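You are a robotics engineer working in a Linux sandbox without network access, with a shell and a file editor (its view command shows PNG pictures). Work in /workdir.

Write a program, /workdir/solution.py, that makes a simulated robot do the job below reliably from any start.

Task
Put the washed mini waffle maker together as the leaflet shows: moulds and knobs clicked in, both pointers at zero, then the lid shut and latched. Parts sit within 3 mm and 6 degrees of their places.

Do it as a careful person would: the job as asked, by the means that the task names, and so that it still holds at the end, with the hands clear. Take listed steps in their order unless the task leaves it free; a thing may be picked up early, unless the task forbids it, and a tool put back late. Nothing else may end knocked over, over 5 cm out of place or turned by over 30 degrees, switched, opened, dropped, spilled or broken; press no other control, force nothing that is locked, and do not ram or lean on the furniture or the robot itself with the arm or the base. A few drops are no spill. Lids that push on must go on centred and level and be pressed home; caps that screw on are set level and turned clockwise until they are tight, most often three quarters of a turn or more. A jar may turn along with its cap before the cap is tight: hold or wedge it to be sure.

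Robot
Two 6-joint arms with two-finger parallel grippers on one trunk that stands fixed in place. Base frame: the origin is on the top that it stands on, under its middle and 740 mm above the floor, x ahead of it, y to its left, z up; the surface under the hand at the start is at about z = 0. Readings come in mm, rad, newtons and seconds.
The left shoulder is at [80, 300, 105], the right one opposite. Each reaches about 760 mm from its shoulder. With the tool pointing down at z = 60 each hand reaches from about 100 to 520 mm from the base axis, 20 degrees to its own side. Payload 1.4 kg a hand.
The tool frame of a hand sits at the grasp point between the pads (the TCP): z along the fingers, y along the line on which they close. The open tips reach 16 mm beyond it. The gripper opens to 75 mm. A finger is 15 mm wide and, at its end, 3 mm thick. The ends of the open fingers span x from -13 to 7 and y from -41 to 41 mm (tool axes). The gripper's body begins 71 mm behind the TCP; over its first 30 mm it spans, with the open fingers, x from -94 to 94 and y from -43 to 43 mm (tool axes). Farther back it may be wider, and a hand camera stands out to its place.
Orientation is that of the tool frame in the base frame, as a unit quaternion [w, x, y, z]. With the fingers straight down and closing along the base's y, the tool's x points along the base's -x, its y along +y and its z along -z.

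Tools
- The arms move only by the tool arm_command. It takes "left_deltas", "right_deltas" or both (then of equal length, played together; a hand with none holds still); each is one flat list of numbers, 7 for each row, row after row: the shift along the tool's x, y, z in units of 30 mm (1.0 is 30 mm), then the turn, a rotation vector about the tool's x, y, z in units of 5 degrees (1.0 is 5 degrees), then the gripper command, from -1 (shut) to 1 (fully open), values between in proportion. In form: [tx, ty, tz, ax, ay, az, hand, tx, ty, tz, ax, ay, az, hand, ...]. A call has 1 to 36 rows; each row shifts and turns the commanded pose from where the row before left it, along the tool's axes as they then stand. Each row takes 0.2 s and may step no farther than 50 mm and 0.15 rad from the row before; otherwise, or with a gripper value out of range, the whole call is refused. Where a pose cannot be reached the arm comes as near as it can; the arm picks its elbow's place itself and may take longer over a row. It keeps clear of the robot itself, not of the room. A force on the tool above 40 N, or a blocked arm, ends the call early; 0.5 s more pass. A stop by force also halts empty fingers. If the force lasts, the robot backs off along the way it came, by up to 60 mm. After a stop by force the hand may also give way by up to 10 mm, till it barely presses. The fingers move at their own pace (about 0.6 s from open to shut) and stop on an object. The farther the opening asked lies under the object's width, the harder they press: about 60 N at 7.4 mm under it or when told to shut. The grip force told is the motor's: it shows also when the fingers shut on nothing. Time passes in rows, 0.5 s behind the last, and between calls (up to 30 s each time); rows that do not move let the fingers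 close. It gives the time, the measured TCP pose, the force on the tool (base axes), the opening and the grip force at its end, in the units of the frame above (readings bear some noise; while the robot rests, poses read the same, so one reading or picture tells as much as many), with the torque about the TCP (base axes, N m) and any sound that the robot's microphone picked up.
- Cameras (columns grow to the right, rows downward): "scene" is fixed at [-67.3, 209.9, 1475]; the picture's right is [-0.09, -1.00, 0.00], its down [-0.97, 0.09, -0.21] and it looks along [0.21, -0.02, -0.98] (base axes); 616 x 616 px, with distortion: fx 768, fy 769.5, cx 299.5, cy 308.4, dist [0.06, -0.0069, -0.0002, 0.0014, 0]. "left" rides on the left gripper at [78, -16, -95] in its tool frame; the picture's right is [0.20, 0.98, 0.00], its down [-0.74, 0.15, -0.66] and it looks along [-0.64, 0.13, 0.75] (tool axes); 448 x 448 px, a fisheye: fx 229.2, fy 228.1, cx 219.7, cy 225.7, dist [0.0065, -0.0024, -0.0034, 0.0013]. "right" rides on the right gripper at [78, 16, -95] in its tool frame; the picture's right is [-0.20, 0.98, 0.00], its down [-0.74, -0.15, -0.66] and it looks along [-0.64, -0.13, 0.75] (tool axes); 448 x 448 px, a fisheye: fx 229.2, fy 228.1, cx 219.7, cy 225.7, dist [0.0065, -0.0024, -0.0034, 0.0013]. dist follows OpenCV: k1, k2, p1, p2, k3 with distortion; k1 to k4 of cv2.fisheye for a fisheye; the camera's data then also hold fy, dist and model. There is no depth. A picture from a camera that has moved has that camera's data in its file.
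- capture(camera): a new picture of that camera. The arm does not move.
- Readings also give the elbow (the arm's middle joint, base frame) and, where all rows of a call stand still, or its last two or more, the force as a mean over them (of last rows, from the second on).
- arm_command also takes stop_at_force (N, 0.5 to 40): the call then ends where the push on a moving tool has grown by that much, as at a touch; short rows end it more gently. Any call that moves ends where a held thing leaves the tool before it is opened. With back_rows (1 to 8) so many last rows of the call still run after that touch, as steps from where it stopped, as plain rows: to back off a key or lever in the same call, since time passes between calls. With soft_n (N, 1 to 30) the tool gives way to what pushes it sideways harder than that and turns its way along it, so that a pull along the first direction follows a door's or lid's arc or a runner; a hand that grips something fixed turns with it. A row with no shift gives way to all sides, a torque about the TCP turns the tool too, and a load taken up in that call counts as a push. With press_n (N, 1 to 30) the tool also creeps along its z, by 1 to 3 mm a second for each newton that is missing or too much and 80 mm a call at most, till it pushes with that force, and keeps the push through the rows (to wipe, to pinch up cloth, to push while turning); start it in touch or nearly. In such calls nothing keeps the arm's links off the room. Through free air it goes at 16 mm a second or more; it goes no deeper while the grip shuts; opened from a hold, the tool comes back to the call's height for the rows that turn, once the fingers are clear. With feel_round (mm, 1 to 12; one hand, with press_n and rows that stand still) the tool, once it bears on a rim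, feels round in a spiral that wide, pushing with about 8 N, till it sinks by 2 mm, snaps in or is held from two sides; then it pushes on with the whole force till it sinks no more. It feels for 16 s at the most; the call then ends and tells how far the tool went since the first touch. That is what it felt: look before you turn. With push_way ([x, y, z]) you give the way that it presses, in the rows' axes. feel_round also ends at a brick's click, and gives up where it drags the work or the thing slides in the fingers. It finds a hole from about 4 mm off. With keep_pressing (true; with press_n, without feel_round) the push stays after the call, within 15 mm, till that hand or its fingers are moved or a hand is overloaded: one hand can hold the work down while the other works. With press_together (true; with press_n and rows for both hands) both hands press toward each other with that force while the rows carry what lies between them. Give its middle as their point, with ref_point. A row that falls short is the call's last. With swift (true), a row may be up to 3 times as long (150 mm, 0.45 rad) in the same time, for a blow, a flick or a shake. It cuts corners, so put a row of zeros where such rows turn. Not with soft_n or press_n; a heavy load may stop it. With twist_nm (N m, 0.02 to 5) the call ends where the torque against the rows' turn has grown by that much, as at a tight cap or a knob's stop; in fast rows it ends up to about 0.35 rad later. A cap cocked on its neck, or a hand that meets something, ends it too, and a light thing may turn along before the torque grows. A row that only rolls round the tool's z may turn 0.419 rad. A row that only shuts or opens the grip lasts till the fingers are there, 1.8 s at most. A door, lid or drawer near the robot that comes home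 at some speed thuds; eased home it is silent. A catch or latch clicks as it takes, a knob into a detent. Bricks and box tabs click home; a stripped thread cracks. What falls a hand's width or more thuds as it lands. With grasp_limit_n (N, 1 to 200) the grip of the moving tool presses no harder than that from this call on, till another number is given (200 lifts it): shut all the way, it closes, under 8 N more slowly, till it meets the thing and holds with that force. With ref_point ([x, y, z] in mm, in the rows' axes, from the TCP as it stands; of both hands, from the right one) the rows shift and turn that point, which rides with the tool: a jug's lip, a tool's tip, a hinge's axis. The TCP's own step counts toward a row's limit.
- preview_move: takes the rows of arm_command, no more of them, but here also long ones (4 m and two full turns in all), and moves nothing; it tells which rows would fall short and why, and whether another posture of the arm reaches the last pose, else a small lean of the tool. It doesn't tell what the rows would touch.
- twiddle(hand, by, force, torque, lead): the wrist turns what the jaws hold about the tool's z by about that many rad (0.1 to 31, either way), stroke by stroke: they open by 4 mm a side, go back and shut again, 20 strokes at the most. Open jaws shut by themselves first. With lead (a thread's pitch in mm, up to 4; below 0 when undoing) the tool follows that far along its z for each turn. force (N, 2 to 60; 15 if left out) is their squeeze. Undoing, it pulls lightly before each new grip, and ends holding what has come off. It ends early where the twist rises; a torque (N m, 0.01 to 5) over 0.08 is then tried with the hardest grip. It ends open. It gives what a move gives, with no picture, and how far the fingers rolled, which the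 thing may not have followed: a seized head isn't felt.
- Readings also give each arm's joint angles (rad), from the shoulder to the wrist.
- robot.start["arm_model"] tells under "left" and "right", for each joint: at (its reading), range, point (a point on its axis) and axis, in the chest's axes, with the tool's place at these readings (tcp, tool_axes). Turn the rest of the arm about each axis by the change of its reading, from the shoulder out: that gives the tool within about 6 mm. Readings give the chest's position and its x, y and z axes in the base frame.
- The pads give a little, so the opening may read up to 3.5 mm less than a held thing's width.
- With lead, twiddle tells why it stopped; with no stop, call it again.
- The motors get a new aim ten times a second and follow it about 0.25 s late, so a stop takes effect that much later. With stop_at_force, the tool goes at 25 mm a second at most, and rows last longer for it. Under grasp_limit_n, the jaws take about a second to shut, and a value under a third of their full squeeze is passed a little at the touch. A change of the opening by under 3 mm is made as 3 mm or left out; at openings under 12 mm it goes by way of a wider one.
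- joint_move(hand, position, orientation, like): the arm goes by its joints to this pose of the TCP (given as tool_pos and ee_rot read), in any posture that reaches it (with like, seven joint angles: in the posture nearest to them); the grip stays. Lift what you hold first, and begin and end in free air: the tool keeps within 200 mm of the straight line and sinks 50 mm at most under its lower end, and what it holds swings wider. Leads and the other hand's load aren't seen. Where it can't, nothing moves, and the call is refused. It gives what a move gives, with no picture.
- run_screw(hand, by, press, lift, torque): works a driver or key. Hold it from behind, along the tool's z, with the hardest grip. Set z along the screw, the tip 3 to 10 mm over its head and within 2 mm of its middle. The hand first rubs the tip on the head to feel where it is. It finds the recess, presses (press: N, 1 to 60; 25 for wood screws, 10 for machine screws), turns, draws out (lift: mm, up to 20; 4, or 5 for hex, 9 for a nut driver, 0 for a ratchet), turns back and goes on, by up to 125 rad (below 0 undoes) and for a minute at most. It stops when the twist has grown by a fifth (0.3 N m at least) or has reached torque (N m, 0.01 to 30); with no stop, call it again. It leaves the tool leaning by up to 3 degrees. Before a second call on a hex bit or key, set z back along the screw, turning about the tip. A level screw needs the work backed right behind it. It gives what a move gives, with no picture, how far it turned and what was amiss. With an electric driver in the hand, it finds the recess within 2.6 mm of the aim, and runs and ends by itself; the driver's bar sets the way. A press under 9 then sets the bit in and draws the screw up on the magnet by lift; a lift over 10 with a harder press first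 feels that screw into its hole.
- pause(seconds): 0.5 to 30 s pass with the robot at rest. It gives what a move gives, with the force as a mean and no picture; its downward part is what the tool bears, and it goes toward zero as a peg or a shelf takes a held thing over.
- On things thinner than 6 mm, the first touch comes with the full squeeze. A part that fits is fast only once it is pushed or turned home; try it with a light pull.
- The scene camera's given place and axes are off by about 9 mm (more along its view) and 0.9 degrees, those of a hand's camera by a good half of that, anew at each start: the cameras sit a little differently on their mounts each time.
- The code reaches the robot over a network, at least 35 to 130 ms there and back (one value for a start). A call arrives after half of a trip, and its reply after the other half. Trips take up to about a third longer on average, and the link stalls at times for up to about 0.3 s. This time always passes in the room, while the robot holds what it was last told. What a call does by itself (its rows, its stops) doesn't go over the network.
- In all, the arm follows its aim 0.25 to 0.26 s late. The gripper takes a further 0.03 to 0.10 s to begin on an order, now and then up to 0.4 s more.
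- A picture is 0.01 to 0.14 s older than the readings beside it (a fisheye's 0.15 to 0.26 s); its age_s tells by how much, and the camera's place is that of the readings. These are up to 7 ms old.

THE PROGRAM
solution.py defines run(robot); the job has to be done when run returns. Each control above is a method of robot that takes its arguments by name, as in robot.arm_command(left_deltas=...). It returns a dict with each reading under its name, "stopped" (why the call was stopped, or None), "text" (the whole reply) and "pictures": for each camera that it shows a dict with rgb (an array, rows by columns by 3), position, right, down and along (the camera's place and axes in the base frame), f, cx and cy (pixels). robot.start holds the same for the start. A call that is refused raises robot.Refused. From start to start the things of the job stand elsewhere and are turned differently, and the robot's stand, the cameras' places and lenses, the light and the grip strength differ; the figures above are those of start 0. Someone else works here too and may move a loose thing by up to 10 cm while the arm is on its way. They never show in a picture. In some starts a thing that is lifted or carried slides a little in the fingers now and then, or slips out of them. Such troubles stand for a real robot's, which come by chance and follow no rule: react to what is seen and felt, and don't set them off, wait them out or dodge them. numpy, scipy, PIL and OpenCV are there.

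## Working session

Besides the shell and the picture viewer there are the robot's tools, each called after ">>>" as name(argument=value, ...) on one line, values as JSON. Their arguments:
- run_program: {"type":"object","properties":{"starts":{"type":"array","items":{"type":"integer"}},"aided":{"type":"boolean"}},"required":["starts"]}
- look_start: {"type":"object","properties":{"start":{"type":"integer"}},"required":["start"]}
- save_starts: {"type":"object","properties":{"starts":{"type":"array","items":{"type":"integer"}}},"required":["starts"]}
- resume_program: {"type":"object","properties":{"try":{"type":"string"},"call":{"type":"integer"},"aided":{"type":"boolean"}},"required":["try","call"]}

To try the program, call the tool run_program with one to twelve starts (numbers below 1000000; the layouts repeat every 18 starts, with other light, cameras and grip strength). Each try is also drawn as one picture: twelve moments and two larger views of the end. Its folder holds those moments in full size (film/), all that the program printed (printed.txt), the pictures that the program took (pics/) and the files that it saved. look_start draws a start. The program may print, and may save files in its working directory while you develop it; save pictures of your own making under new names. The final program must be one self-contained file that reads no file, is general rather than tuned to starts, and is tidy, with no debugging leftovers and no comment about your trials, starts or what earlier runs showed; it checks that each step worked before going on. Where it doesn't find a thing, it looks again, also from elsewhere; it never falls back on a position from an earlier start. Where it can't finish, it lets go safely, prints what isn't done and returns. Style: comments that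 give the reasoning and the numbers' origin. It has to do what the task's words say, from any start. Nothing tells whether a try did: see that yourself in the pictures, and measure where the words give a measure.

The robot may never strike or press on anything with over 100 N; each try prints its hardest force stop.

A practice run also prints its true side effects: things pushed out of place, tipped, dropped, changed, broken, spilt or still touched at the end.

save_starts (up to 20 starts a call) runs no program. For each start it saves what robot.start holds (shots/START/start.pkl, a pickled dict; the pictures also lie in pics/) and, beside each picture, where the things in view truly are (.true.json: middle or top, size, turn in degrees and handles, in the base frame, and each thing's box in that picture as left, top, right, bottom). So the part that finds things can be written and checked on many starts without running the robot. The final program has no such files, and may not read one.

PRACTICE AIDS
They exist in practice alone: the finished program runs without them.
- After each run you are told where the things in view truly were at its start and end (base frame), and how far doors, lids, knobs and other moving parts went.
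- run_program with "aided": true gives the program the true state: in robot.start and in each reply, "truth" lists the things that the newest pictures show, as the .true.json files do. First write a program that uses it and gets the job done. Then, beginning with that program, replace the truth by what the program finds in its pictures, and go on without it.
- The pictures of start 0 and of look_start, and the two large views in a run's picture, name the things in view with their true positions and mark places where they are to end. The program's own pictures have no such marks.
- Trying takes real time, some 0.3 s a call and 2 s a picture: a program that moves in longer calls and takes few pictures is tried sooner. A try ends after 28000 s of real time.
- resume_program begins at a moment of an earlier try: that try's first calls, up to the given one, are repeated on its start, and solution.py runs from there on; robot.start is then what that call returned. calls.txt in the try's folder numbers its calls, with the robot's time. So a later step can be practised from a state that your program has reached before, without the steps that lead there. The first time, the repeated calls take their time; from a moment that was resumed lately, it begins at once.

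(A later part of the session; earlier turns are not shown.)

View /workdir/v/a.png

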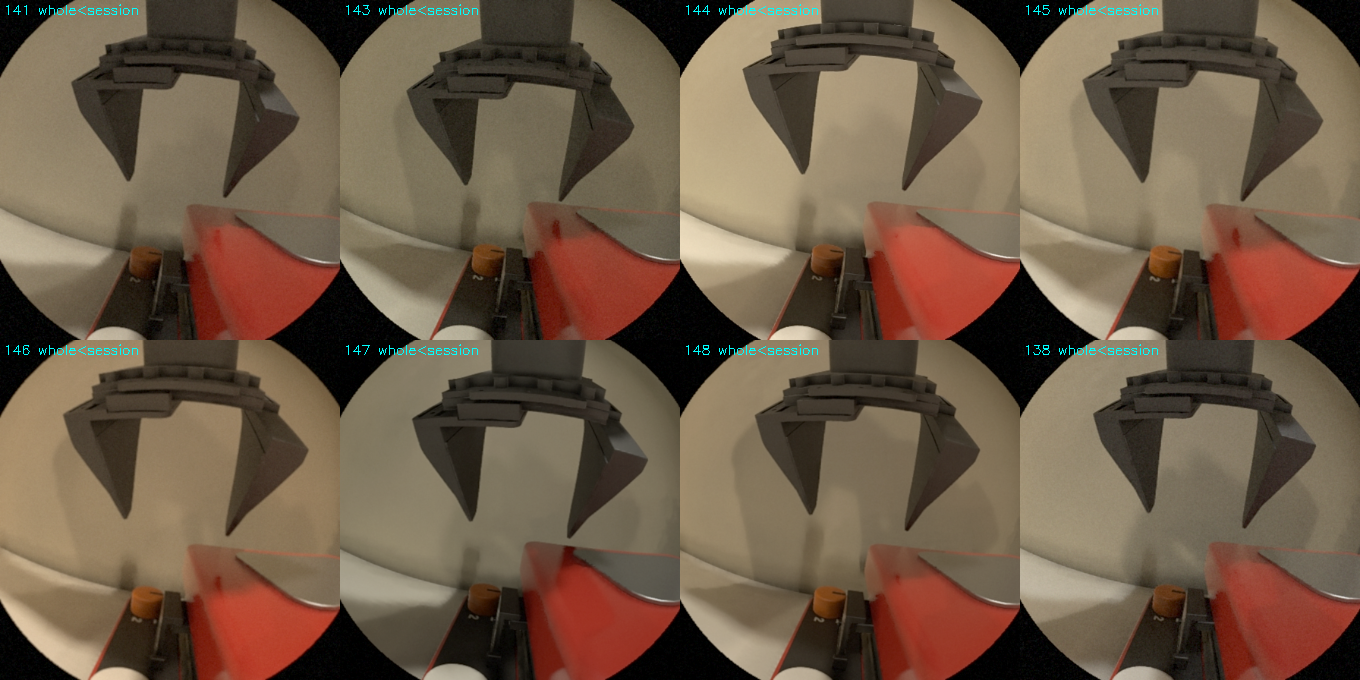

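```bash
cd /workdir && wc -l src/* && cat dev/harness_solution.py && cat dev/x3.py dev/h.py dev/w.py && ls runs/049_start137 | head -30
```

```text
   121 src/10_geometry.py
   355 src/20_arm.py
   183 src/30_vision.py
   159 src/40_maker.py
   264 src/50_parts.py
   115 src/60_room.py
   280 src/70_plan.py
   639 src/80_job.py
   253 src/85_lid.py
  2369 total
import sys; sys.path.insert(0,'/workdir/dev')
from x3 import *
def run(robot): session(robot,whole)
from h import *
def tr(j,part,tag):
    T=j.arm.robot.truth or []; T=T['things'] if isinstance(T,dict) else T
    c=(j.room.maker@part.pose)[:2,3]; P=[t for t in T if t['name']==part.kind.name and t['centre'][2]>30]
    m=[t['yaw'] for t in T if t['name']=='mini waffle maker']
    if not P: return note('  TRUE',tag,'none')
    t=min(P,key=lambda t:np.hypot(*(np.array(t['centre'][:2])-c))); note('  TRUE',tag,t['centre'],'tilt',t['tilt'],'yaw',t['yaw'],m)
_l,_r,_p=Job.lie_of,Job.reading_of,Job.put
def lie_of(j,p): o=_l(j,p); tr(j,p,'lie %s'%(None if o is None else o[:3,3])); return o
def reading_of(j,p): o=_r(j,p); tr(j,p,'reading %.1f'%o); return o
Job.lie_of,Job.reading_of=lie_of,reading_of
_a=Job.assemble
def assemble(j):
    _a(j); j.arm.robot.capture(camera='scene'); T=j.arm.robot.truth or []; T=T['things'] if isinstance(T,dict) else T
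    for t in T:
        if t['centre'][2]>25: note('  FINAL',t['name'],t['centre'],'tilt',t['tilt'],'yaw',t['yaw'])
Job.assemble=assemble
"""dev harness: records pictures, notes and resumable states"""
import sys,pickle,time,traceback,inspect; sys.path.insert(0,'/workdir')
import core
from core import *
np.set_printoptions(precision=1,suppress=True,linewidth=200)
Part.peak=1.0; Arm.snags=[]; Arm.sag=np.zeros(6); Room.pulled=0.0; Job.releases=0; Room.heeded=SURE; Arm.side='left'; Arm.sign=1; Arm.mirror=np.eye(4); Arm.neighbour=solid(shift(y=-300),(0,500),(-60,60),(90,450))
def getkind(n): return {k.name:k for k in (MOULD,TROUGH,CUP,HEAT,TIMER)}[n]
Kind.__reduce__=lambda s:(getkind,(s.name,))
SEEN=set()
class Count:
    def __init__(s,r,n=0): s.r=r; s.n=n; s.start=r.start; s.Refused=r.Refused; s.truth=None
    def __getattr__(s,k):
        f=getattr(s.r,k)
        def g(**a):
            s.n+=1; out=f(**a)
            if out.get('truth'): s.truth=out['truth']
            if k=='capture': s.pic=out['pictures'][a['camera']]
            if out.get('stopped'): note('  STOP',out['stopped'][:120])
            h=[l for l in out['text'].split('\n') if 'heard' in l and 'snap' not in l]
            if h: note('  SOUND',h)
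            odd=[l for l in out['text'].split('\n') if l and ':' not in l[:26] and l[:20] not in SEEN]
            for l in odd: SEEN.add(l[:20]); note('  TEXT',k,l[:200])
            return out
        return g
LOG=[]; NOTES=open('notes.txt','w'); J=None
def fmt(w): return '%.2f'%w if isinstance(w,(float,np.floating)) else ('('+' '.join(map(fmt,w))+')' if isinstance(w,tuple) else str(w))
def note(*w): print(J.arm.robot.n if J else 0,'p%d'%(len(LOG)-1),*map(fmt,w),file=NOTES,flush=True)
core.note=note
_read=Arm.read
def read(s,r): s.reply=r; return _read(s,r)
Arm.read=read
def state(j):
    r=j.arm.robot
    for a in (j.arm,j.parked): a.robot=None; a.reply={k:v for k,v in a.reply.items() if k!='pictures'}
    try: return pickle.dumps(j)
    finally: j.arm.robot=j.parked.robot=r
def upgrade(j):
    if not hasattr(j,'parked'):
        class R: start=pickle.load(open('/workdir/shots/17/start.pkl','rb'))
        j.parked=Arm(R,'right'); j.parked.robot=None; del j.room.fixed[1]
    return j
_look=Arm.look
def look(s):
    v=_look(s); LOG.append((inspect.stack()[1].function+'<'+inspect.stack()[2].function,s.robot.pic,state(J),s.robot.truth)); return v
Arm.look=look
def mark(j,tag):
    open('s%d.pkl'%j.arm.robot.n,'wb').write(state(j)); note('STATE',tag,'t',j.arm.reply.get('t'))
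def start(robot,resume=None):
    global J
    if resume:
        J=upgrade(pickle.load(open('/workdir/runs/%s/s%d.pkl'%resume,'rb'))); J.arm.robot=J.parked.robot=Count(robot,resume[1])
    else: J=Job(Count(robot))
    return J
def session(robot,body,resume=None):
    j=start(robot,resume); t0=time.time()
    try: body(j)
    except Exception: print(traceback.format_exc()[-700:])
    pickle.dump(LOG,open('log.pkl','wb')); print('real %.0f cpu %.0f pics %d'%(time.time()-t0,time.process_time(),len(LOG)))
_inst=Job.install
def inst(j,k,*s): _inst(j,k,*s); mark(j,k.name)
Job.install=inst
def whole(j):
    try:
        if j.room.maker is None: j.explore(); mark(j,'x')
        if not j.room.lid: j.assemble(); mark(j,'all')
        j.close(); mark(j,'closed')
        T=tool_down((0,0,0),82,50); c=carry(T,j.arm.mount[:3,3]); T=shift(*(np.array([-122,-85,125])-c))@T
        q=j.arm.joints(j.room.maker@T)
        if q is not None and clearance(j.arm,q,75,j.room.solids())>0: j.arm.opening=75; j.go(q); j.arm.look()
    except Trouble as t: print('Stopped:',t)
    j.withdraw(); print('undone',j.undone())
"""offline access to harness logs"""
import sys,os; sys.path.insert(0,'/workdir/dev'); os.environ.setdefault('OMP_NUM_THREADS','1')
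_d=os.getcwd(); os.chdir('/tmp'); import h; os.chdir(_d)
from u import *
import core
core.note=lambda *w: print(*map(h.fmt,w))
_Part=core.Part; core.Part.peak=1.0; core.Arm.snags=[]; core.Arm.sag=np.zeros(6); core.Room.pulled=0.0
class Run:
    def __init__(s,name): s.L=pickle.load(open(f'/workdir/runs/{name}/log.pkl','rb')); s.name=name
    def __len__(s): return len(s.L)
    def __getitem__(s,i):
        tag,pic,st,tr=s.L[i]; j=h.upgrade(pickle.loads(st)); v=View(j.arm,pic); v.tag=tag; v.truth=tr; v.job=j; return v
def sheet(run,ix,cols=4,size=340,half=None):
    R=Run(run) if isinstance(run,str) else run; ims=[]
    for i in ix:
        v=R[i]; im=cv2.resize(draw(v,k=1),(size,size)) if half is None else crop(v,v.arm.mount,np.array([0,0,25.]),half,size)
        cv2.putText(im,'%d %s'%(i,v.tag),(3,14),0,.45,(0,255,255)); ims.append(im)
    save('/workdir/v/a.png',ims,cols)
if __name__=='__main__':
    sheet(sys.argv[1],[int(a) for a in sys.argv[5:]],int(sys.argv[2]),int(sys.argv[3]),int(sys.argv[4]) or None)
calls.txt
film
film.png
log.pkl
notes.txt
pics
printed.txt
s112.pkl
s137.pkl
s167.pkl
s192.pkl
s222.pkl
s271.pkl
s297.pkl
s31.pkl
s344.pkl
s368.pkl
s413.pkl
s458.pkl
s62.pkl
s85.pkl
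solution.py
```

```bash
cd /workdir && cat src/80_job*
```

```text
# --------------------------------------------------------------------------- the job

CRUISE = 105.0              # the tool's height on the way: a held part clears the maker by 25 mm
FIRM = 200                  # the pads hold by friction of 0.4, so a push of 25 N needs the full grip
GENTLE = 20
LID_GRIP = 25
# Places to look from, high over whatever lies on the table: distance and direction from the arm's
# foot, swing of the heading, pitch, height, opening. The openings differ for calibrate_mount.
SURVEY = [(210, 20, 0, -15, 135, 50), (175, -10, 80, 0, 125, 75), (210, -35, 0, -15, 135, 75), (230, -60, 0, 0, 135, 25),
          (250, -78, 0, 0, 135, 75), (410, -68, 0, 0, 135, 50), (470, -45, 45, 0, 150, 0),
          (490, -32, -20, 0, 160, 0), (380, -42, 0, 0, 135, 75), (260, 4, -4, 3, 130, 75)]
# Places to look at the maker from, in its frame: place, heading, pitch.
MAKER_VIEWS = [((0, -40, 130), 0, 12), ((-170, -50, 120), 15, 0), ((-60, -75, 120), -65, 0),
               ((-30, -190, 110), 55, 0), ((10, -130, 170), 10, 25)]


class Job:
    def __init__(self, robot):
        self.arm, self.parked = Arm(robot, "left"), Arm(robot, "right")
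        self.room = Room(self.arm.foot)
        self.held = None            # the part in the fingers, in the tool's frame
        self.gripped = None         # its pose there when the fingers shut on it
        self.releases = 0           # how often the fingers have let go of a part
        self.flap, self.latched = 0.0, False

    # ---- getting about

    def go(self, q, tolerance=np.inf, opening=None):
        """Travel to q at a safe height; the fingers take the opening once they are up there. Where the
        direct way is tight, the wrist does its turning at a hub in front of the foot."""
        arm, solids = self.arm, self.room.solids()
        height = CRUISE + 35 * bool(self.room.lid)      # the shut lid stands 101 mm high
        up, down = arm.column(arm.q, height), arm.column(arm.backed(q), height)
        if opening not in (None, arm.opening):
            if len(up) > 1:
                arm.move(up[1:])
            arm.opening, up = opening, up[-1:]
        hub = arm.joints(tool_down((*(arm.foot + [280, -60 * arm.sign]), CRUISE + 20), -12 * arm.sign, 10))
        hubs = [np.r_[hub[:4], end[4:]] for end in (up[-1], down[-1])]
        best = (-np.inf, None)
        for stations in ([], hubs[:1], hubs[1:], hubs, [hub]):
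            path = arm.across([up[-1], *stations, down[-1]], height)
            free = [clearance(arm, at, max(arm.opening, arm.width), solids, self.held) for at in [up[-1]] + path]
            best = max(best, (min(free), path), key=lambda option: option[0])
            if min(free) >= min(10, free[0] - 0.5, free[-1] - 0.5):
                best = (min(free), path)
                break
        note("  tight way", best[0], free[0], free[-1]) if best[0] < 0 else None
        if best[0] < min(free[0], 0) - 12:      # twice the margins
            raise Trouble("the hand has no free way to (%.0f, %.0f, %.0f)" % tuple(arm.model(q)[:3, 3]))
        arm.settle(q, tolerance, up[1:] + best[1] + down[-2::-1])

    def reach(self, pose, margin=0.03):
        q = self.arm.joints(pose, margin)
        if q is None:
            raise Trouble("the arm does not reach (%.0f, %.0f, %.0f)" % tuple(pose[:3, 3]))
        return q

    def change_arms(self):
        """Park the arm where it began, and go on with the other one."""
        self.go(self.arm.kin.rest, opening=75)
        self.arm, self.parked = self.parked, self.arm
        self.arm.sync()

    def let_go(self, opening):
        """Take the load off the fingers, so that they don't jump, then open them."""
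        self.arm.move([(self.arm.q_aim + self.arm.q) / 2, self.arm.q])
        self.arm.grip(opening)

    def look_from(self, place, heading, pitch, opening=75):
        """A view from a pose, with more pitch if it takes that to reach; None if there's no room."""
        solids = self.room.solids()
        for extra in range(0, 30, 3):
            q = self.arm.joints(tool_down(place, heading, pitch + extra))
            if q is not None and clearance(self.arm, q, 75, solids, self.held) > 8:
                self.go(q, opening=opening if self.held is None else None)
                return self.arm.look()
        return None

    def survey(self, aside=0):
        """Views of the whole bench; aside turns the hand, which changes its shadows and the glare."""
        views = []
        for radius, azimuth, swing, pitch, z, opening in SURVEY:
            place = carry(flat(*self.arm.foot, azimuth), (radius, 0, z))
            views.append(self.look_from(place, azimuth + swing + aside, pitch, opening))
        return [view for view in views + [self.look_into_gap()] if view]

    def maker_views(self):
        """Views of the maker from several sides."""
        for place, heading, pitch in MAKER_VIEWS:
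            view = self.look_from(carry(self.room.maker, place), yaw_of(self.room.maker) + heading, pitch)
            if view:
                yield view

    def look_into_gap(self):
        if self.room.gap is not None:
            return self.look_from((*(self.room.gap - [15, 0]), 125), -15, 12)

    # ---- getting to know the place

    def explore(self):
        arm, room = self.arm, self.room
        arm.sync()
        views = self.survey()
        calibrate_mount(arm, views)
        room.maker = self.find_maker(views[-1])
        near = self.calibrate_on_maker()
        room.add_wall(*find_wall(views + near, room.maker)[1:])
        room.add_leaflets(*find_leaflets(views + near, room.maker, room.wall))
        note("maker", room.maker[:2, 3], yaw_of(room.maker), "wall", room.wall)
        for view in filter(None, views + near + [self.look_into_gap()]):
            self.take_stock(view)
        note(*[(part.kind.name[:4], *part.pose[:2, 3].round(), round(part.weight, 1)) for part in room.loose])

    def calibrate_on_maker(self):
        """Calibrate the arm and find the maker's exact place; returns the views that served."""
        arm, room = self.arm, self.room
        for _ in range(3):      # a maker that is moved meanwhile spoils the round
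            views, sightings = [], []
            for view in self.maker_views():
                fit = Fit(lambda pose: [maker_sight(view, pose)], room.maker, LOOSE, (10, 6, 4, 3, 2, 2))
                if fit.share < 0.7:
                    fit = search_maker(view)
                if fit.share > 0.6:
                    views.append(view)
                    sightings.append((view.q, inv(fit.pose) @ view.camera))
                    room.maker, error = calibrate_arm(arm, sightings)
            note("calibrated", len(sightings), error if sightings else 0)
            if len(sightings) > 2 and error < 2:
                return views
        raise Trouble("the views of the maker do not agree")

    def calibrate_on_mould(self, mould):
        """Calibrate the right arm, which has no good view of the maker, on a mould that the left one has seen.
        At first the two disagree by up to 30 mm, so it draws near in steps, each of which corrects its frame."""
        arm = self.arm
        views = [self.look_from((*arm.foot + [300, 40 * i], 140), 5 * i, 0, opening)
                 for i, opening in enumerate((75, 50, 0, 25, 50, 75))]
        calibrate_mount(arm, [view for view in views if view])
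        azimuth, misses = polar(arm, mould.pose[:3, 3])[1], 0
        for short, z in ((160, 125), (110, 105), (70, 90)):
            view = self.look_from(mould.pose[:3, 3] + carry(spin(z=azimuth), (-short, 0, z)), azimuth, 15)
            fit = view and search_mould(view, mould.pose)
            note("  mould", *([fit.share, fit.count, to_six(inv(mould.pose) @ fit.pose) * [1, 1, 1, 57, 57, 57], arm.q] if fit else []))
            if fit and fit.share > 0.55 and fit.count > 30:
                seen = calibrate_arm(arm, [(view.q, inv(fit.pose) @ view.camera)])[0]
                arm.base = shift(*(mould.pose - seen)[:2, 3]) @ arm.base
                note("  tuned", arm.offsets * 1000, to_six(arm.base))
            elif (misses := misses + 1) > 1:
                raise Trouble("the right hand's camera does not find the far mould")

    def find_maker(self, view):
        """Search for the maker in this view, and else from other places over the bench."""
        for x, y in ((330, 340), (380, 250), (280, 380), (300, 200)):
            fit = view and search_maker(view, self.room.seated, self.held)
            if fit and fit.share > 0.55 and fit.count > 60:
                return flat(*fit.pose[:2, 3], yaw_of(fit.pose))
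            view = self.look_from((x, y, 130), 0, 3)
        raise Trouble("the waffle maker is not to be seen")

    def sight_maker(self, view):
        """The maker's pose as this view has it, or None if it isn't where it was. What is left of
        the arm's errors is the same for the maker and the fingers, so it drops out."""
        room = self.room

        def fit_from(guess):
            return Fit(lambda pose: [maker_sight(view, pose, room.seated, self.held)], guess, (6, 6, 3, 1, 1, 1.5),
                       (10, 6, 4, 3, 2, 2))

        # In poor light a true fit finds 0.4 of the marks; one that has caught on the wrong rims, up to as many.
        fit = fit_from(room.maker)
        if 0.3 < fit.share < 0.5:
            fit = max([fit] + [fit_from(room.maker @ shift(*carry(spin(z=turn), (12, 0, 0)))) for turn in range(0, 360, 60)],
                      key=lambda fit: fit.count)
        note("  maker", fit.share, fit.count, to_six(inv(room.maker) @ fit.pose) * [1, 1, 1, 57, 57, 57])
        if fit.share < 0.38 or fit.count < 30:
            return None
        room.maker = flat(*fit.pose[:2, 3], yaw_of(fit.pose))
        return fit.pose

    def strays(self, view, kind):
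        """What look like parts of this kind that lie unseated on the maker: on the rims, or on other
        parts. The maker has many edges, so these finds have no weight yet."""
        room, found = self.room, []
        known = [room.maker @ part.pose for part in room.seated if part.kind is kind]
        for z in (FLOOR + 2, FLOOR + 14):
            for part in find_parts(view, np.array(room.fixed + room.maker_solids()), z):
                x, y, _ = carry(inv(room.maker), part.pose[:3, 3])
                if (part.kind is kind and part.weight > 0.8 and -160 < x < 110 and -270 < y < 85 and
                        all(gap(part.pose, pose) > 12 for pose in known)):
                    found.append(Part(kind, part.pose))
        return found

    def take_stock(self, view, fresh=False, stray=None):
        """Add what a view shows to the list of loose parts. A fresh view outweighs older ones.
        Parts of the stray kind are looked for on the maker, too."""
        room = self.room
        blockers = room.standing()
        found = find_parts(view, blockers)
        for part in self.strays(view, stray) if stray else ():
            if all(gap(part.pose, other.pose) > 20 or not other.on_maker for other in room.loose):
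                room.loose.append(part)
        for part in room.loose if fresh else ():     # what should show and doesn't, has gone
            rim = part.outline() + [0, 0, part.kind.height]
            if (not part.on_maker and all(gap(part.pose, other.pose) > 25 for other in found) and view.shows(view.camera, rim).all() and
                    gap(part.pose, view.camera) < 170 and not hidden(blockers, view.camera[:3, 3], rim).any()):
                part.weight = min(part.weight / 3, 1.0)
        for part in found:
            if part.weight > SURE:
                room.rightmost = min(room.rightmost, part.pose[1, 3])
            rivals = [other for other in room.loose if distances(other.solid()[None], part.pose[None, :3, 3])[0] < 10
                      or distances(part.solid()[None], other.pose[None, :3, 3])[0] < 10]
            for other in rivals:
                if other.kind is part.kind:
                    agree = part.weight < 0.8 and gap(part.pose, other.pose) < 8
                    if other.weight > 2 * part.weight and (agree or not fresh):
                        part.pose = other.pose
                    part.weight += other.weight
                    part.peak = max(part.weight, other.peak)
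            if all(other.kind is part.kind or other.weight < part.weight or fresh and part.weight > 0.8
                   for other in rivals):
                room.loose = [other for other in room.loose if other not in rivals] + [part]
        return [part for part in found if part in room.loose]

    def inspect(self, part):
        """Look at a part from close by, from more than one side if need be. If it isn't there, it
        is struck off. One on the maker has to show in the same place from two sides."""
        room, sighted, sure = self.room, [], part.peak > SURE and not part.on_maker
        for q in viewpoints(self.arm, room, part.pose[:3, 3], 3):
            self.go(q, opening=75)
            view = self.arm.look()
            found = self.strays(view, part.kind) if part.on_maker else self.take_stock(view, fresh=True)
            found = [seen for seen in found if seen.kind is part.kind and gap(seen.pose, part.pose) < 30]
            if not found and sure:      # steel may mirror its surroundings so that it takes a hint to see it
                fit = fit_part(view, part.kind, part.pose, room.standing())
                note("  hint", part.kind.name, fit.share, fit.count, gap(fit.pose, part.pose))
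                if fit.share > 0.55 and fit.count > 14:
                    part.pose, part.weight = flat(*fit.pose[:2, 3], yaw_of(fit.pose), fit.pose[2, 3]), 1.0
                    return part
            for seen in found:
                if not part.on_maker:
                    return seen
                if any(np.linalg.norm((seen.pose - other.pose)[:3, 3]) < 5 for other in sighted):
                    part.pose, part.weight = seen.pose, 1.0
                    return part
            sighted += found
            if not sure and not sighted:      # a faint find is worth only one look
                break
        room.loose = [other for other in room.loose if other is not part]
        return None

    # ---- one part

    def choose(self, kind, seat):
        """A loose part of this kind that has just been seen, and a plan for it."""
        arm, room = self.arm, self.room
        searches, tried, room.heeded = [0, -45, 45], [], SURE
        for _ in range(30):
            # Those on the maker or by its handle come first, then those that lie handy; faint finds are last.
            handle = room.maker @ shift(y=-295)
            parts = sorted((part for part in room.loose if part.kind is kind and
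                            all(gap(part.pose, pose) > 20 for pose in tried)),
                           key=lambda part: (not part.on_maker, part.weight < SURE, part.peak < SURE,
                                             gap(part.pose, handle) > 70, abs(polar(arm, part.pose[:3, 3])[0] - 330)))
< truncated lines 265-357 >
...           return False
        self.change_arms()
        self.calibrate_on_mould(mould)
        drag = plan_drag(right, room, mould, good, left)
        if drag:
            self.drag(mould, *drag)
        self.change_arms()
        return bool(drag)

    def drag(self, part, hold, way):
        """Slide a part over the table. In a mould the fingers bear down; a small part would tip or
        wedge on a finger under that push, so the hand keeps its height instead."""
        arm = self.arm
        note("drag", way)
        self.take_hold(part, hold)
        start, length = arm.pose @ TIP, np.linalg.norm(way)
        if part.kind is MOULD:
            arm.press(3)
            for _ in range(8):
                tip = arm.pose @ TIP
                left = length - (tip - start)[:3, 3] @ way / length
                note("  left", left, carry(arm.pose, TIP[:3, 3])[2] - part.pose[2, 3], arm.force)
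                if left < 5 or arm.press(3, way * min(left, 60) / length, int(min(left, 60) / 6) + 2)["stopped"]:
                    break
                if (tip - arm.pose @ TIP)[2, 3] > 8:        # off the mould: it was left behind on this stretch
                    start = start + arm.pose @ TIP - tip
                    break
        else:
            for trail in arm.follow(arm.line(arm.pose, shift(*way) @ arm.pose, 8.0), 6, 15):
                note("  slid", trail, (arm.pose @ TIP - start)[:3, 3], arm.force, arm.width)
                if trail > 20:
                    break
        part.pose = shift(*(arm.pose @ TIP - start)[:2, 3]) @ part.pose
        if hold.width is not None:
            if (arm.pose @ TIP - start)[2, 3] > 2:
                arm.press(2, rows=3)
            arm.grip(hold.opening)
        arm.rise(25)

    def pick(self, part, plan):
        arm, kind = self.arm, part.kind
        self.come_down(part, spin(z=plan.turn) @ plan.grip, min(plan.width + 12, 75))
        off = to_six(inv(arm.pose) @ part.pose @ spin(z=plan.turn) @ plan.grip)
        arm.grip(0, 6, grasp_limit_n=FIRM if kind.clicks else GENTLE)
        note("  gripped", arm.width, off * [1, 1, 1, 57, 57, 57])
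        if abs(arm.width + 1 - plan.width) > 3.5:
            raise Trouble("the fingers closed to %.1f mm on the %s" % (arm.width, kind.name))
        # The pads centre the part and square it; only what is off in their own plane remains.
        self.gripped = from_six(off * [1, 0, 1, 0, 1, 0]) @ inv(plan.grip)
        self.held = Part(kind, self.gripped)
        self.room.loose.remove(part)

    def check_grip(self):
        if self.arm.width < self.held.kind.half[0]:
            raise Trouble("the %s has slipped from the fingers" % self.held.kind.name)

    def sight_held(self, view):
        """Measure how the part sits in the fingers: it may slide and tip in the plane of the pads."""
        held, mount, pads = self.held, self.arm.mount, shift(z=12)
        inner = inv(pads) @ self.gripped
        self.check_grip()

        # Only a mould shows enough edges to tell its distance from the camera; of the others it is
        # taken that they slide downward if at all.
        spread = (4, 1, 4, 1, 5, 1) if held.kind is MOULD else (0.7, 0.7, 2.5, 1, 1.5, 2)

        def fit_from(start, rim):
            def sights(pose):
                return [(view, mount, moved(inner, part_sight(view, mount, held.kind, pose @ inner, rim=rim)[2]))]
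            return Fit(sights, pads, spread, (6, 4, 3, 2, 2), start)

        fits = [fit_from(start, rim) for start in (pads, held.pose @ inv(inner)) for rim in held.kind.rims]
        if max(fit.share for fit in fits) < 0.55:
            fits += [fit_from(shift(x * spread[0], 0, z) @ pads, rim)
                     for x in (-1, 0, 1) for z in (-4, 0, 4, 8) for rim in held.kind.rims]
        fit = max(fits, key=lambda fit: fit.count)
        off = to_six(inv(pads) @ fit.pose)
        note("  held", fit.share, fit.count, len(fits), off * [1, 1, 1, 57, 57, 57])
        if fit.share < 0.3 and held.kind is CUP:    # its one edge fades in dim light; true_up checks the outcome
            held.pose = self.gripped
        elif (fit.share < (0.42 if held.kind is MOULD else 0.3) or abs(np.degrees(off[4])) > 6 or
              not held.kind.clicks and abs(off[2]) > 3.6):
            raise Trouble("the %s has shifted in the fingers" % held.kind.name)
        else:
            held.pose = fit.pose @ inner

    def line_up(self, goal):
        """Bring the held part HOVER over its seat; returns the joint angles that seat it and the
        maker's pose."""
        arm, room = self.arm, self.room
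        self.go(arm.above(self.reach(room.maker @ goal @ inv(self.held.pose)), 35), 3)
        for _ in range(6):
            view = arm.look()
            self.sight_held(view)
            maker = self.sight_maker(view)
            if maker is None:
                room.maker = self.find_maker(view)
                self.go(arm.above(self.reach(room.maker @ goal @ inv(self.held.pose)), 35), 3)
                continue
            q = self.reach(maker @ goal @ inv(self.held.pose))
            miss = to_six(inv(arm.model(arm.above(q, HOVER))) @ arm.pose)
            miss = max(np.linalg.norm(miss[:3]), 40 * np.linalg.norm(miss[3:]))     # 40 mm: a part's corner
            if miss > 0.7:
                arm.settle(arm.above(q, HOVER), 0.6 if miss < 10 else 1.5)
            if miss < 4:
                return q, maker
        raise Trouble("the %s does not come to rest over its seat" % self.held.kind.name)

    def put(self, plan):
        """Lower the held part into its seat, press it home if it clicks, and let go. A steel part is
        not pressed: that would only push the soft hand aside."""
        arm, kind = self.arm, self.held.kind
        # A part that stays on the rim is tried a little nearer and farther: the camera judges that worst.
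        for nudge in (0, -1.2, 1.2):
            q, maker = self.line_up(plan.goal @ shift(*nudge * plan.grip[:2, 0]))
            snaps = arm.snaps
            arm.descend(q)
            height = (inv(maker @ plan.goal) @ arm.pose @ self.held.pose)[2, 3]
            note("  down", to_six(inv(maker @ plan.goal) @ arm.pose @ self.held.pose) * [1, 1, 1, 57, 57, 57])
            if height > 7.5:        # the rim is 4 mm high, and the parts are guided to about 1.5
                raise Trouble("the %s stays %.0f mm over its seat" % (kind.name, height))
            if not kind.clicks or arm.snaps > snaps or arm.press_home():
                return self.release(plan.width + 8)
            arm.rise(HOVER)
        arm.snags.append(arm.model(q))
        raise Trouble("the %s does not go into its seat" % kind.name)

    def release(self, opening):
        self.arm.grip(opening)
        self.held, self.releases = None, self.releases + 1
        self.arm.rise(25)

    def close_views(self, part):
        """Views of a part in the maker, each with the part's seat as it shows there: the first from where
        the hand is, if that is over it, then from other sides."""
        arm, room = self.arm, self.room
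        over = gap(arm.pose, room.maker @ part.pose) < 20
        for q in itertools.chain([None] * over, viewpoints(arm, room, (room.maker @ part.pose)[:3, 3], 3 - over)):
            if q is not None:
                self.go(q, opening=75)
            view = arm.look()
            yield view, self.locate(view) @ part.pose

    def lie_of(self, part):
        """How a steel part lies in its seat's frame, or None if it isn't seen there. The rim of a tilted
        part is only some two pixels off, so a doubtful view is followed by others."""
        poses, total, weight = lies(part.kind), 0, 1e-6
        for view, seat in self.close_views(part):
            scores, share = rim_light(view, inv(seat) @ view.camera, part.kind, poses)
            total, weight = total + scores * share, weight + share
            note("  lie", share, scores[0], scores[1:].max(), poses[1 + scores[1:].argmax()][:3, 3])
            if total[0] > 0.4 * weight and total[0] - total[1:].max() > 0.03:
                return poses[0]
        # An empty seat scores under 0.3 for flat; for a tilted part, flat falls behind by 0.1 or more.
        if total[0] > 0.35 * weight and total[0] - total[1:].max() > -0.05 * weight:
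            return poses[0]
        return poses[np.argmax(total)] if np.max(total) > 0.45 * max(weight, 1) else None

    def reading_of(self, knob):
        """How far a seated knob's pointer is from zero (degrees): the mean of two views if the first is not near it."""
        turns = []
        for view, seat in self.close_views(knob):
            turn = pointer_of(view, view.camera, seat)[0]
            fit = fit_part(view, knob.kind, seat @ spin(z=turn), sink=0.3)
            note("  reading", fit.share, fit.count, turn, to_six(inv(seat) @ fit.pose) * [1, 1, 1, 57, 57, 57])
            if fit.share > 0.5 and fit.count > 15:
                turns.append(yaw_of(inv(seat) @ fit.pose))
                if len(turns) == 2 or abs(turns[0]) < 2:
                    break
        if not turns:
            raise Trouble("the %s is not seen on its shaft" % knob.kind.name)
        return np.mean(turns)

    def true_up(self, part):
        """See that a knob points to zero, or that a steel part lies flat in its seat. If not, take hold
        of it where it is and ease it there. A steel part that won't go in is taken out again."""
        arm, room, kind = self.arm, self.room, part.kind
        for tries_left in range(5, -1, -1):
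            lie = spin(z=self.reading_of(part)) if kind.clicks else self.lie_of(part)
            if lie is not None and lie[2, 3] == 0 and abs(yaw_of(lie)) < 3 + 2 * (tries_left < 3):     # the task allows 6
                return
            here = part.pose if lie is None else part.pose @ flat(*lie[:2, 3], yaw_of(lie))
            plans = (plan_move(arm, room, Part(kind, room.maker @ here), part.pose, squeeze=squeeze) for squeeze in (0, 2, 4))
            plan = next((plan for plan in plans if plan.grip is not None), None)
            if plan is None:
                break
            self.straddle(here @ spin(z=plan.turn) @ plan.grip, plan.width + 10)
            if not kind.clicks:     # after a trouble it is then set aside, or looked for
                self.held, self.gripped = Part(kind, inv(plan.grip)), inv(plan.grip)
            self.pinch(plan.width, 2 * GENTLE if kind.clicks else GENTLE)
            if lie is None or not tries_left:
                break
            # The seat's wall stops a tilted part, so it may be moved a little too far.
            way = (room.maker @ part.pose - room.maker @ here)[:2, 3]
            arm.creep(way * max(1, 1.7 / (np.linalg.norm(way) + 1e-6)) * (not kind.clicks), -yaw_of(lie) * kind.clicks)
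            self.release(plan.width + 8)
        raise Trouble("the %s does not sit right" % kind.name)

    def put_back(self):
        """Set the held part down on a free spot. It may have slid in the fingers, so the last stretch is felt."""
        arm, held = self.arm, Part(self.held.kind, self.gripped)
        spot = free_spot(arm, self.room, held, min(arm.width + 12, 75))
        if spot is None:
            raise Trouble("there is no room to set the %s down" % held.kind.name)
        note("set down at", spot[:2, 3])
        q = self.reach(spot)
        self.go(arm.above(q, 30), 2)
        self.check_grip()
        arm.descend(arm.above(q, 10))
        arm.press(3, rows=8)
        note("  set", arm.pose[:3, 3] - spot[:3, 3])
        self.room.loose.append(Part(held.kind, spot @ held.pose, 1.0))
        self.release(min(arm.width + 12, 75))

    def recover(self):
        """After a trouble, get the hand free and empty. If a part has slipped out, look for it and return it."""
        arm, lost = self.arm, None
        if self.held is not None:
            arm.grip(0)
            if arm.width < self.held.kind.half[0]:
                lost, self.held = Part(self.held.kind, arm.pose @ self.held.pose), None
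        if self.held is None:
            arm.grip(min(arm.width + 10, 75))
        if arm.pose[2, 3] < CRUISE - 15:
            arm.rise(25)
        else:
            arm.sync()
        if self.held is not None:
            self.put_back()
        if arm.side == "right":
            self.change_arms()
        if lost is not None:
            note("LOST at", lost.pose[:3, 3], carry(inv(self.room.maker), lost.pose[:3, 3]))
            for q in viewpoints(arm, self.room, np.r_[lost.pose[:2, 3], FLOOR], 2):
                self.go(q, opening=75)
                self.take_stock(arm.look(), fresh=True, stray=lost.kind)
        return lost

    def install(self, kind, seat, placed=None):
        """Fill one seat, or check the part that has been placed in it, with further tries after a trouble."""
        troubled, self.arm.snags = False, []
        for _ in range(10):
            try:
                if troubled and self.recover() and not kind.clicks and self.lie_of(Part(kind, seat)) is not None:
                    placed = Part(kind, seat)       # it has slipped into its seat
                troubled = False
                if placed is None:
                    if cramped(self.arm, self.room, kind, seat):
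                        self.clear_way()
                        self.make_room()
                    part, plan = self.choose(kind, seat)
                    if part is None:
                        break
                    note(kind.name, seat[:2, 3], "from", part.pose[:2, 3], "cost", plan.cost, "pitch", np.degrees(np.arccos(-plan.grip[2, 2])))
                    self.pick(part, plan)
                    self.put(plan)
                    placed = Part(kind, plan.goal)
                if kind is not MOULD:       # a mould that has snapped in can't sit wrong
                    self.true_up(placed)
                self.room.seated.append(placed)
                return
            except Trouble as trouble:
                print("Trying again:", trouble)
                note("TROUBLE", trouble)
                troubled, placed = True, placed if self.held is None else None
        raise Trouble("a %s could not be put into its seat" % kind.name)

    def empty_seats(self):
        return [(kind, seat) for kind, seat in SEATS if all(gap(seat, part.pose) > 5 for part in self.room.seated)]

    def assemble(self):
        """Fill the seats in the leaflet's order. Then look over the parts that merely stand in theirs, till
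        the fingers have had nothing to correct and so can't have upset any."""
        for kind, seat in self.empty_seats():
            self.install(kind, seat)
        for _ in range(3):
            releases = self.releases
            for part in [part for part in self.room.seated if not part.kind.clicks]:
                self.room.seated.remove(part)
                self.install(part.kind, part.pose, part)
            if self.releases == releases:
                break
```

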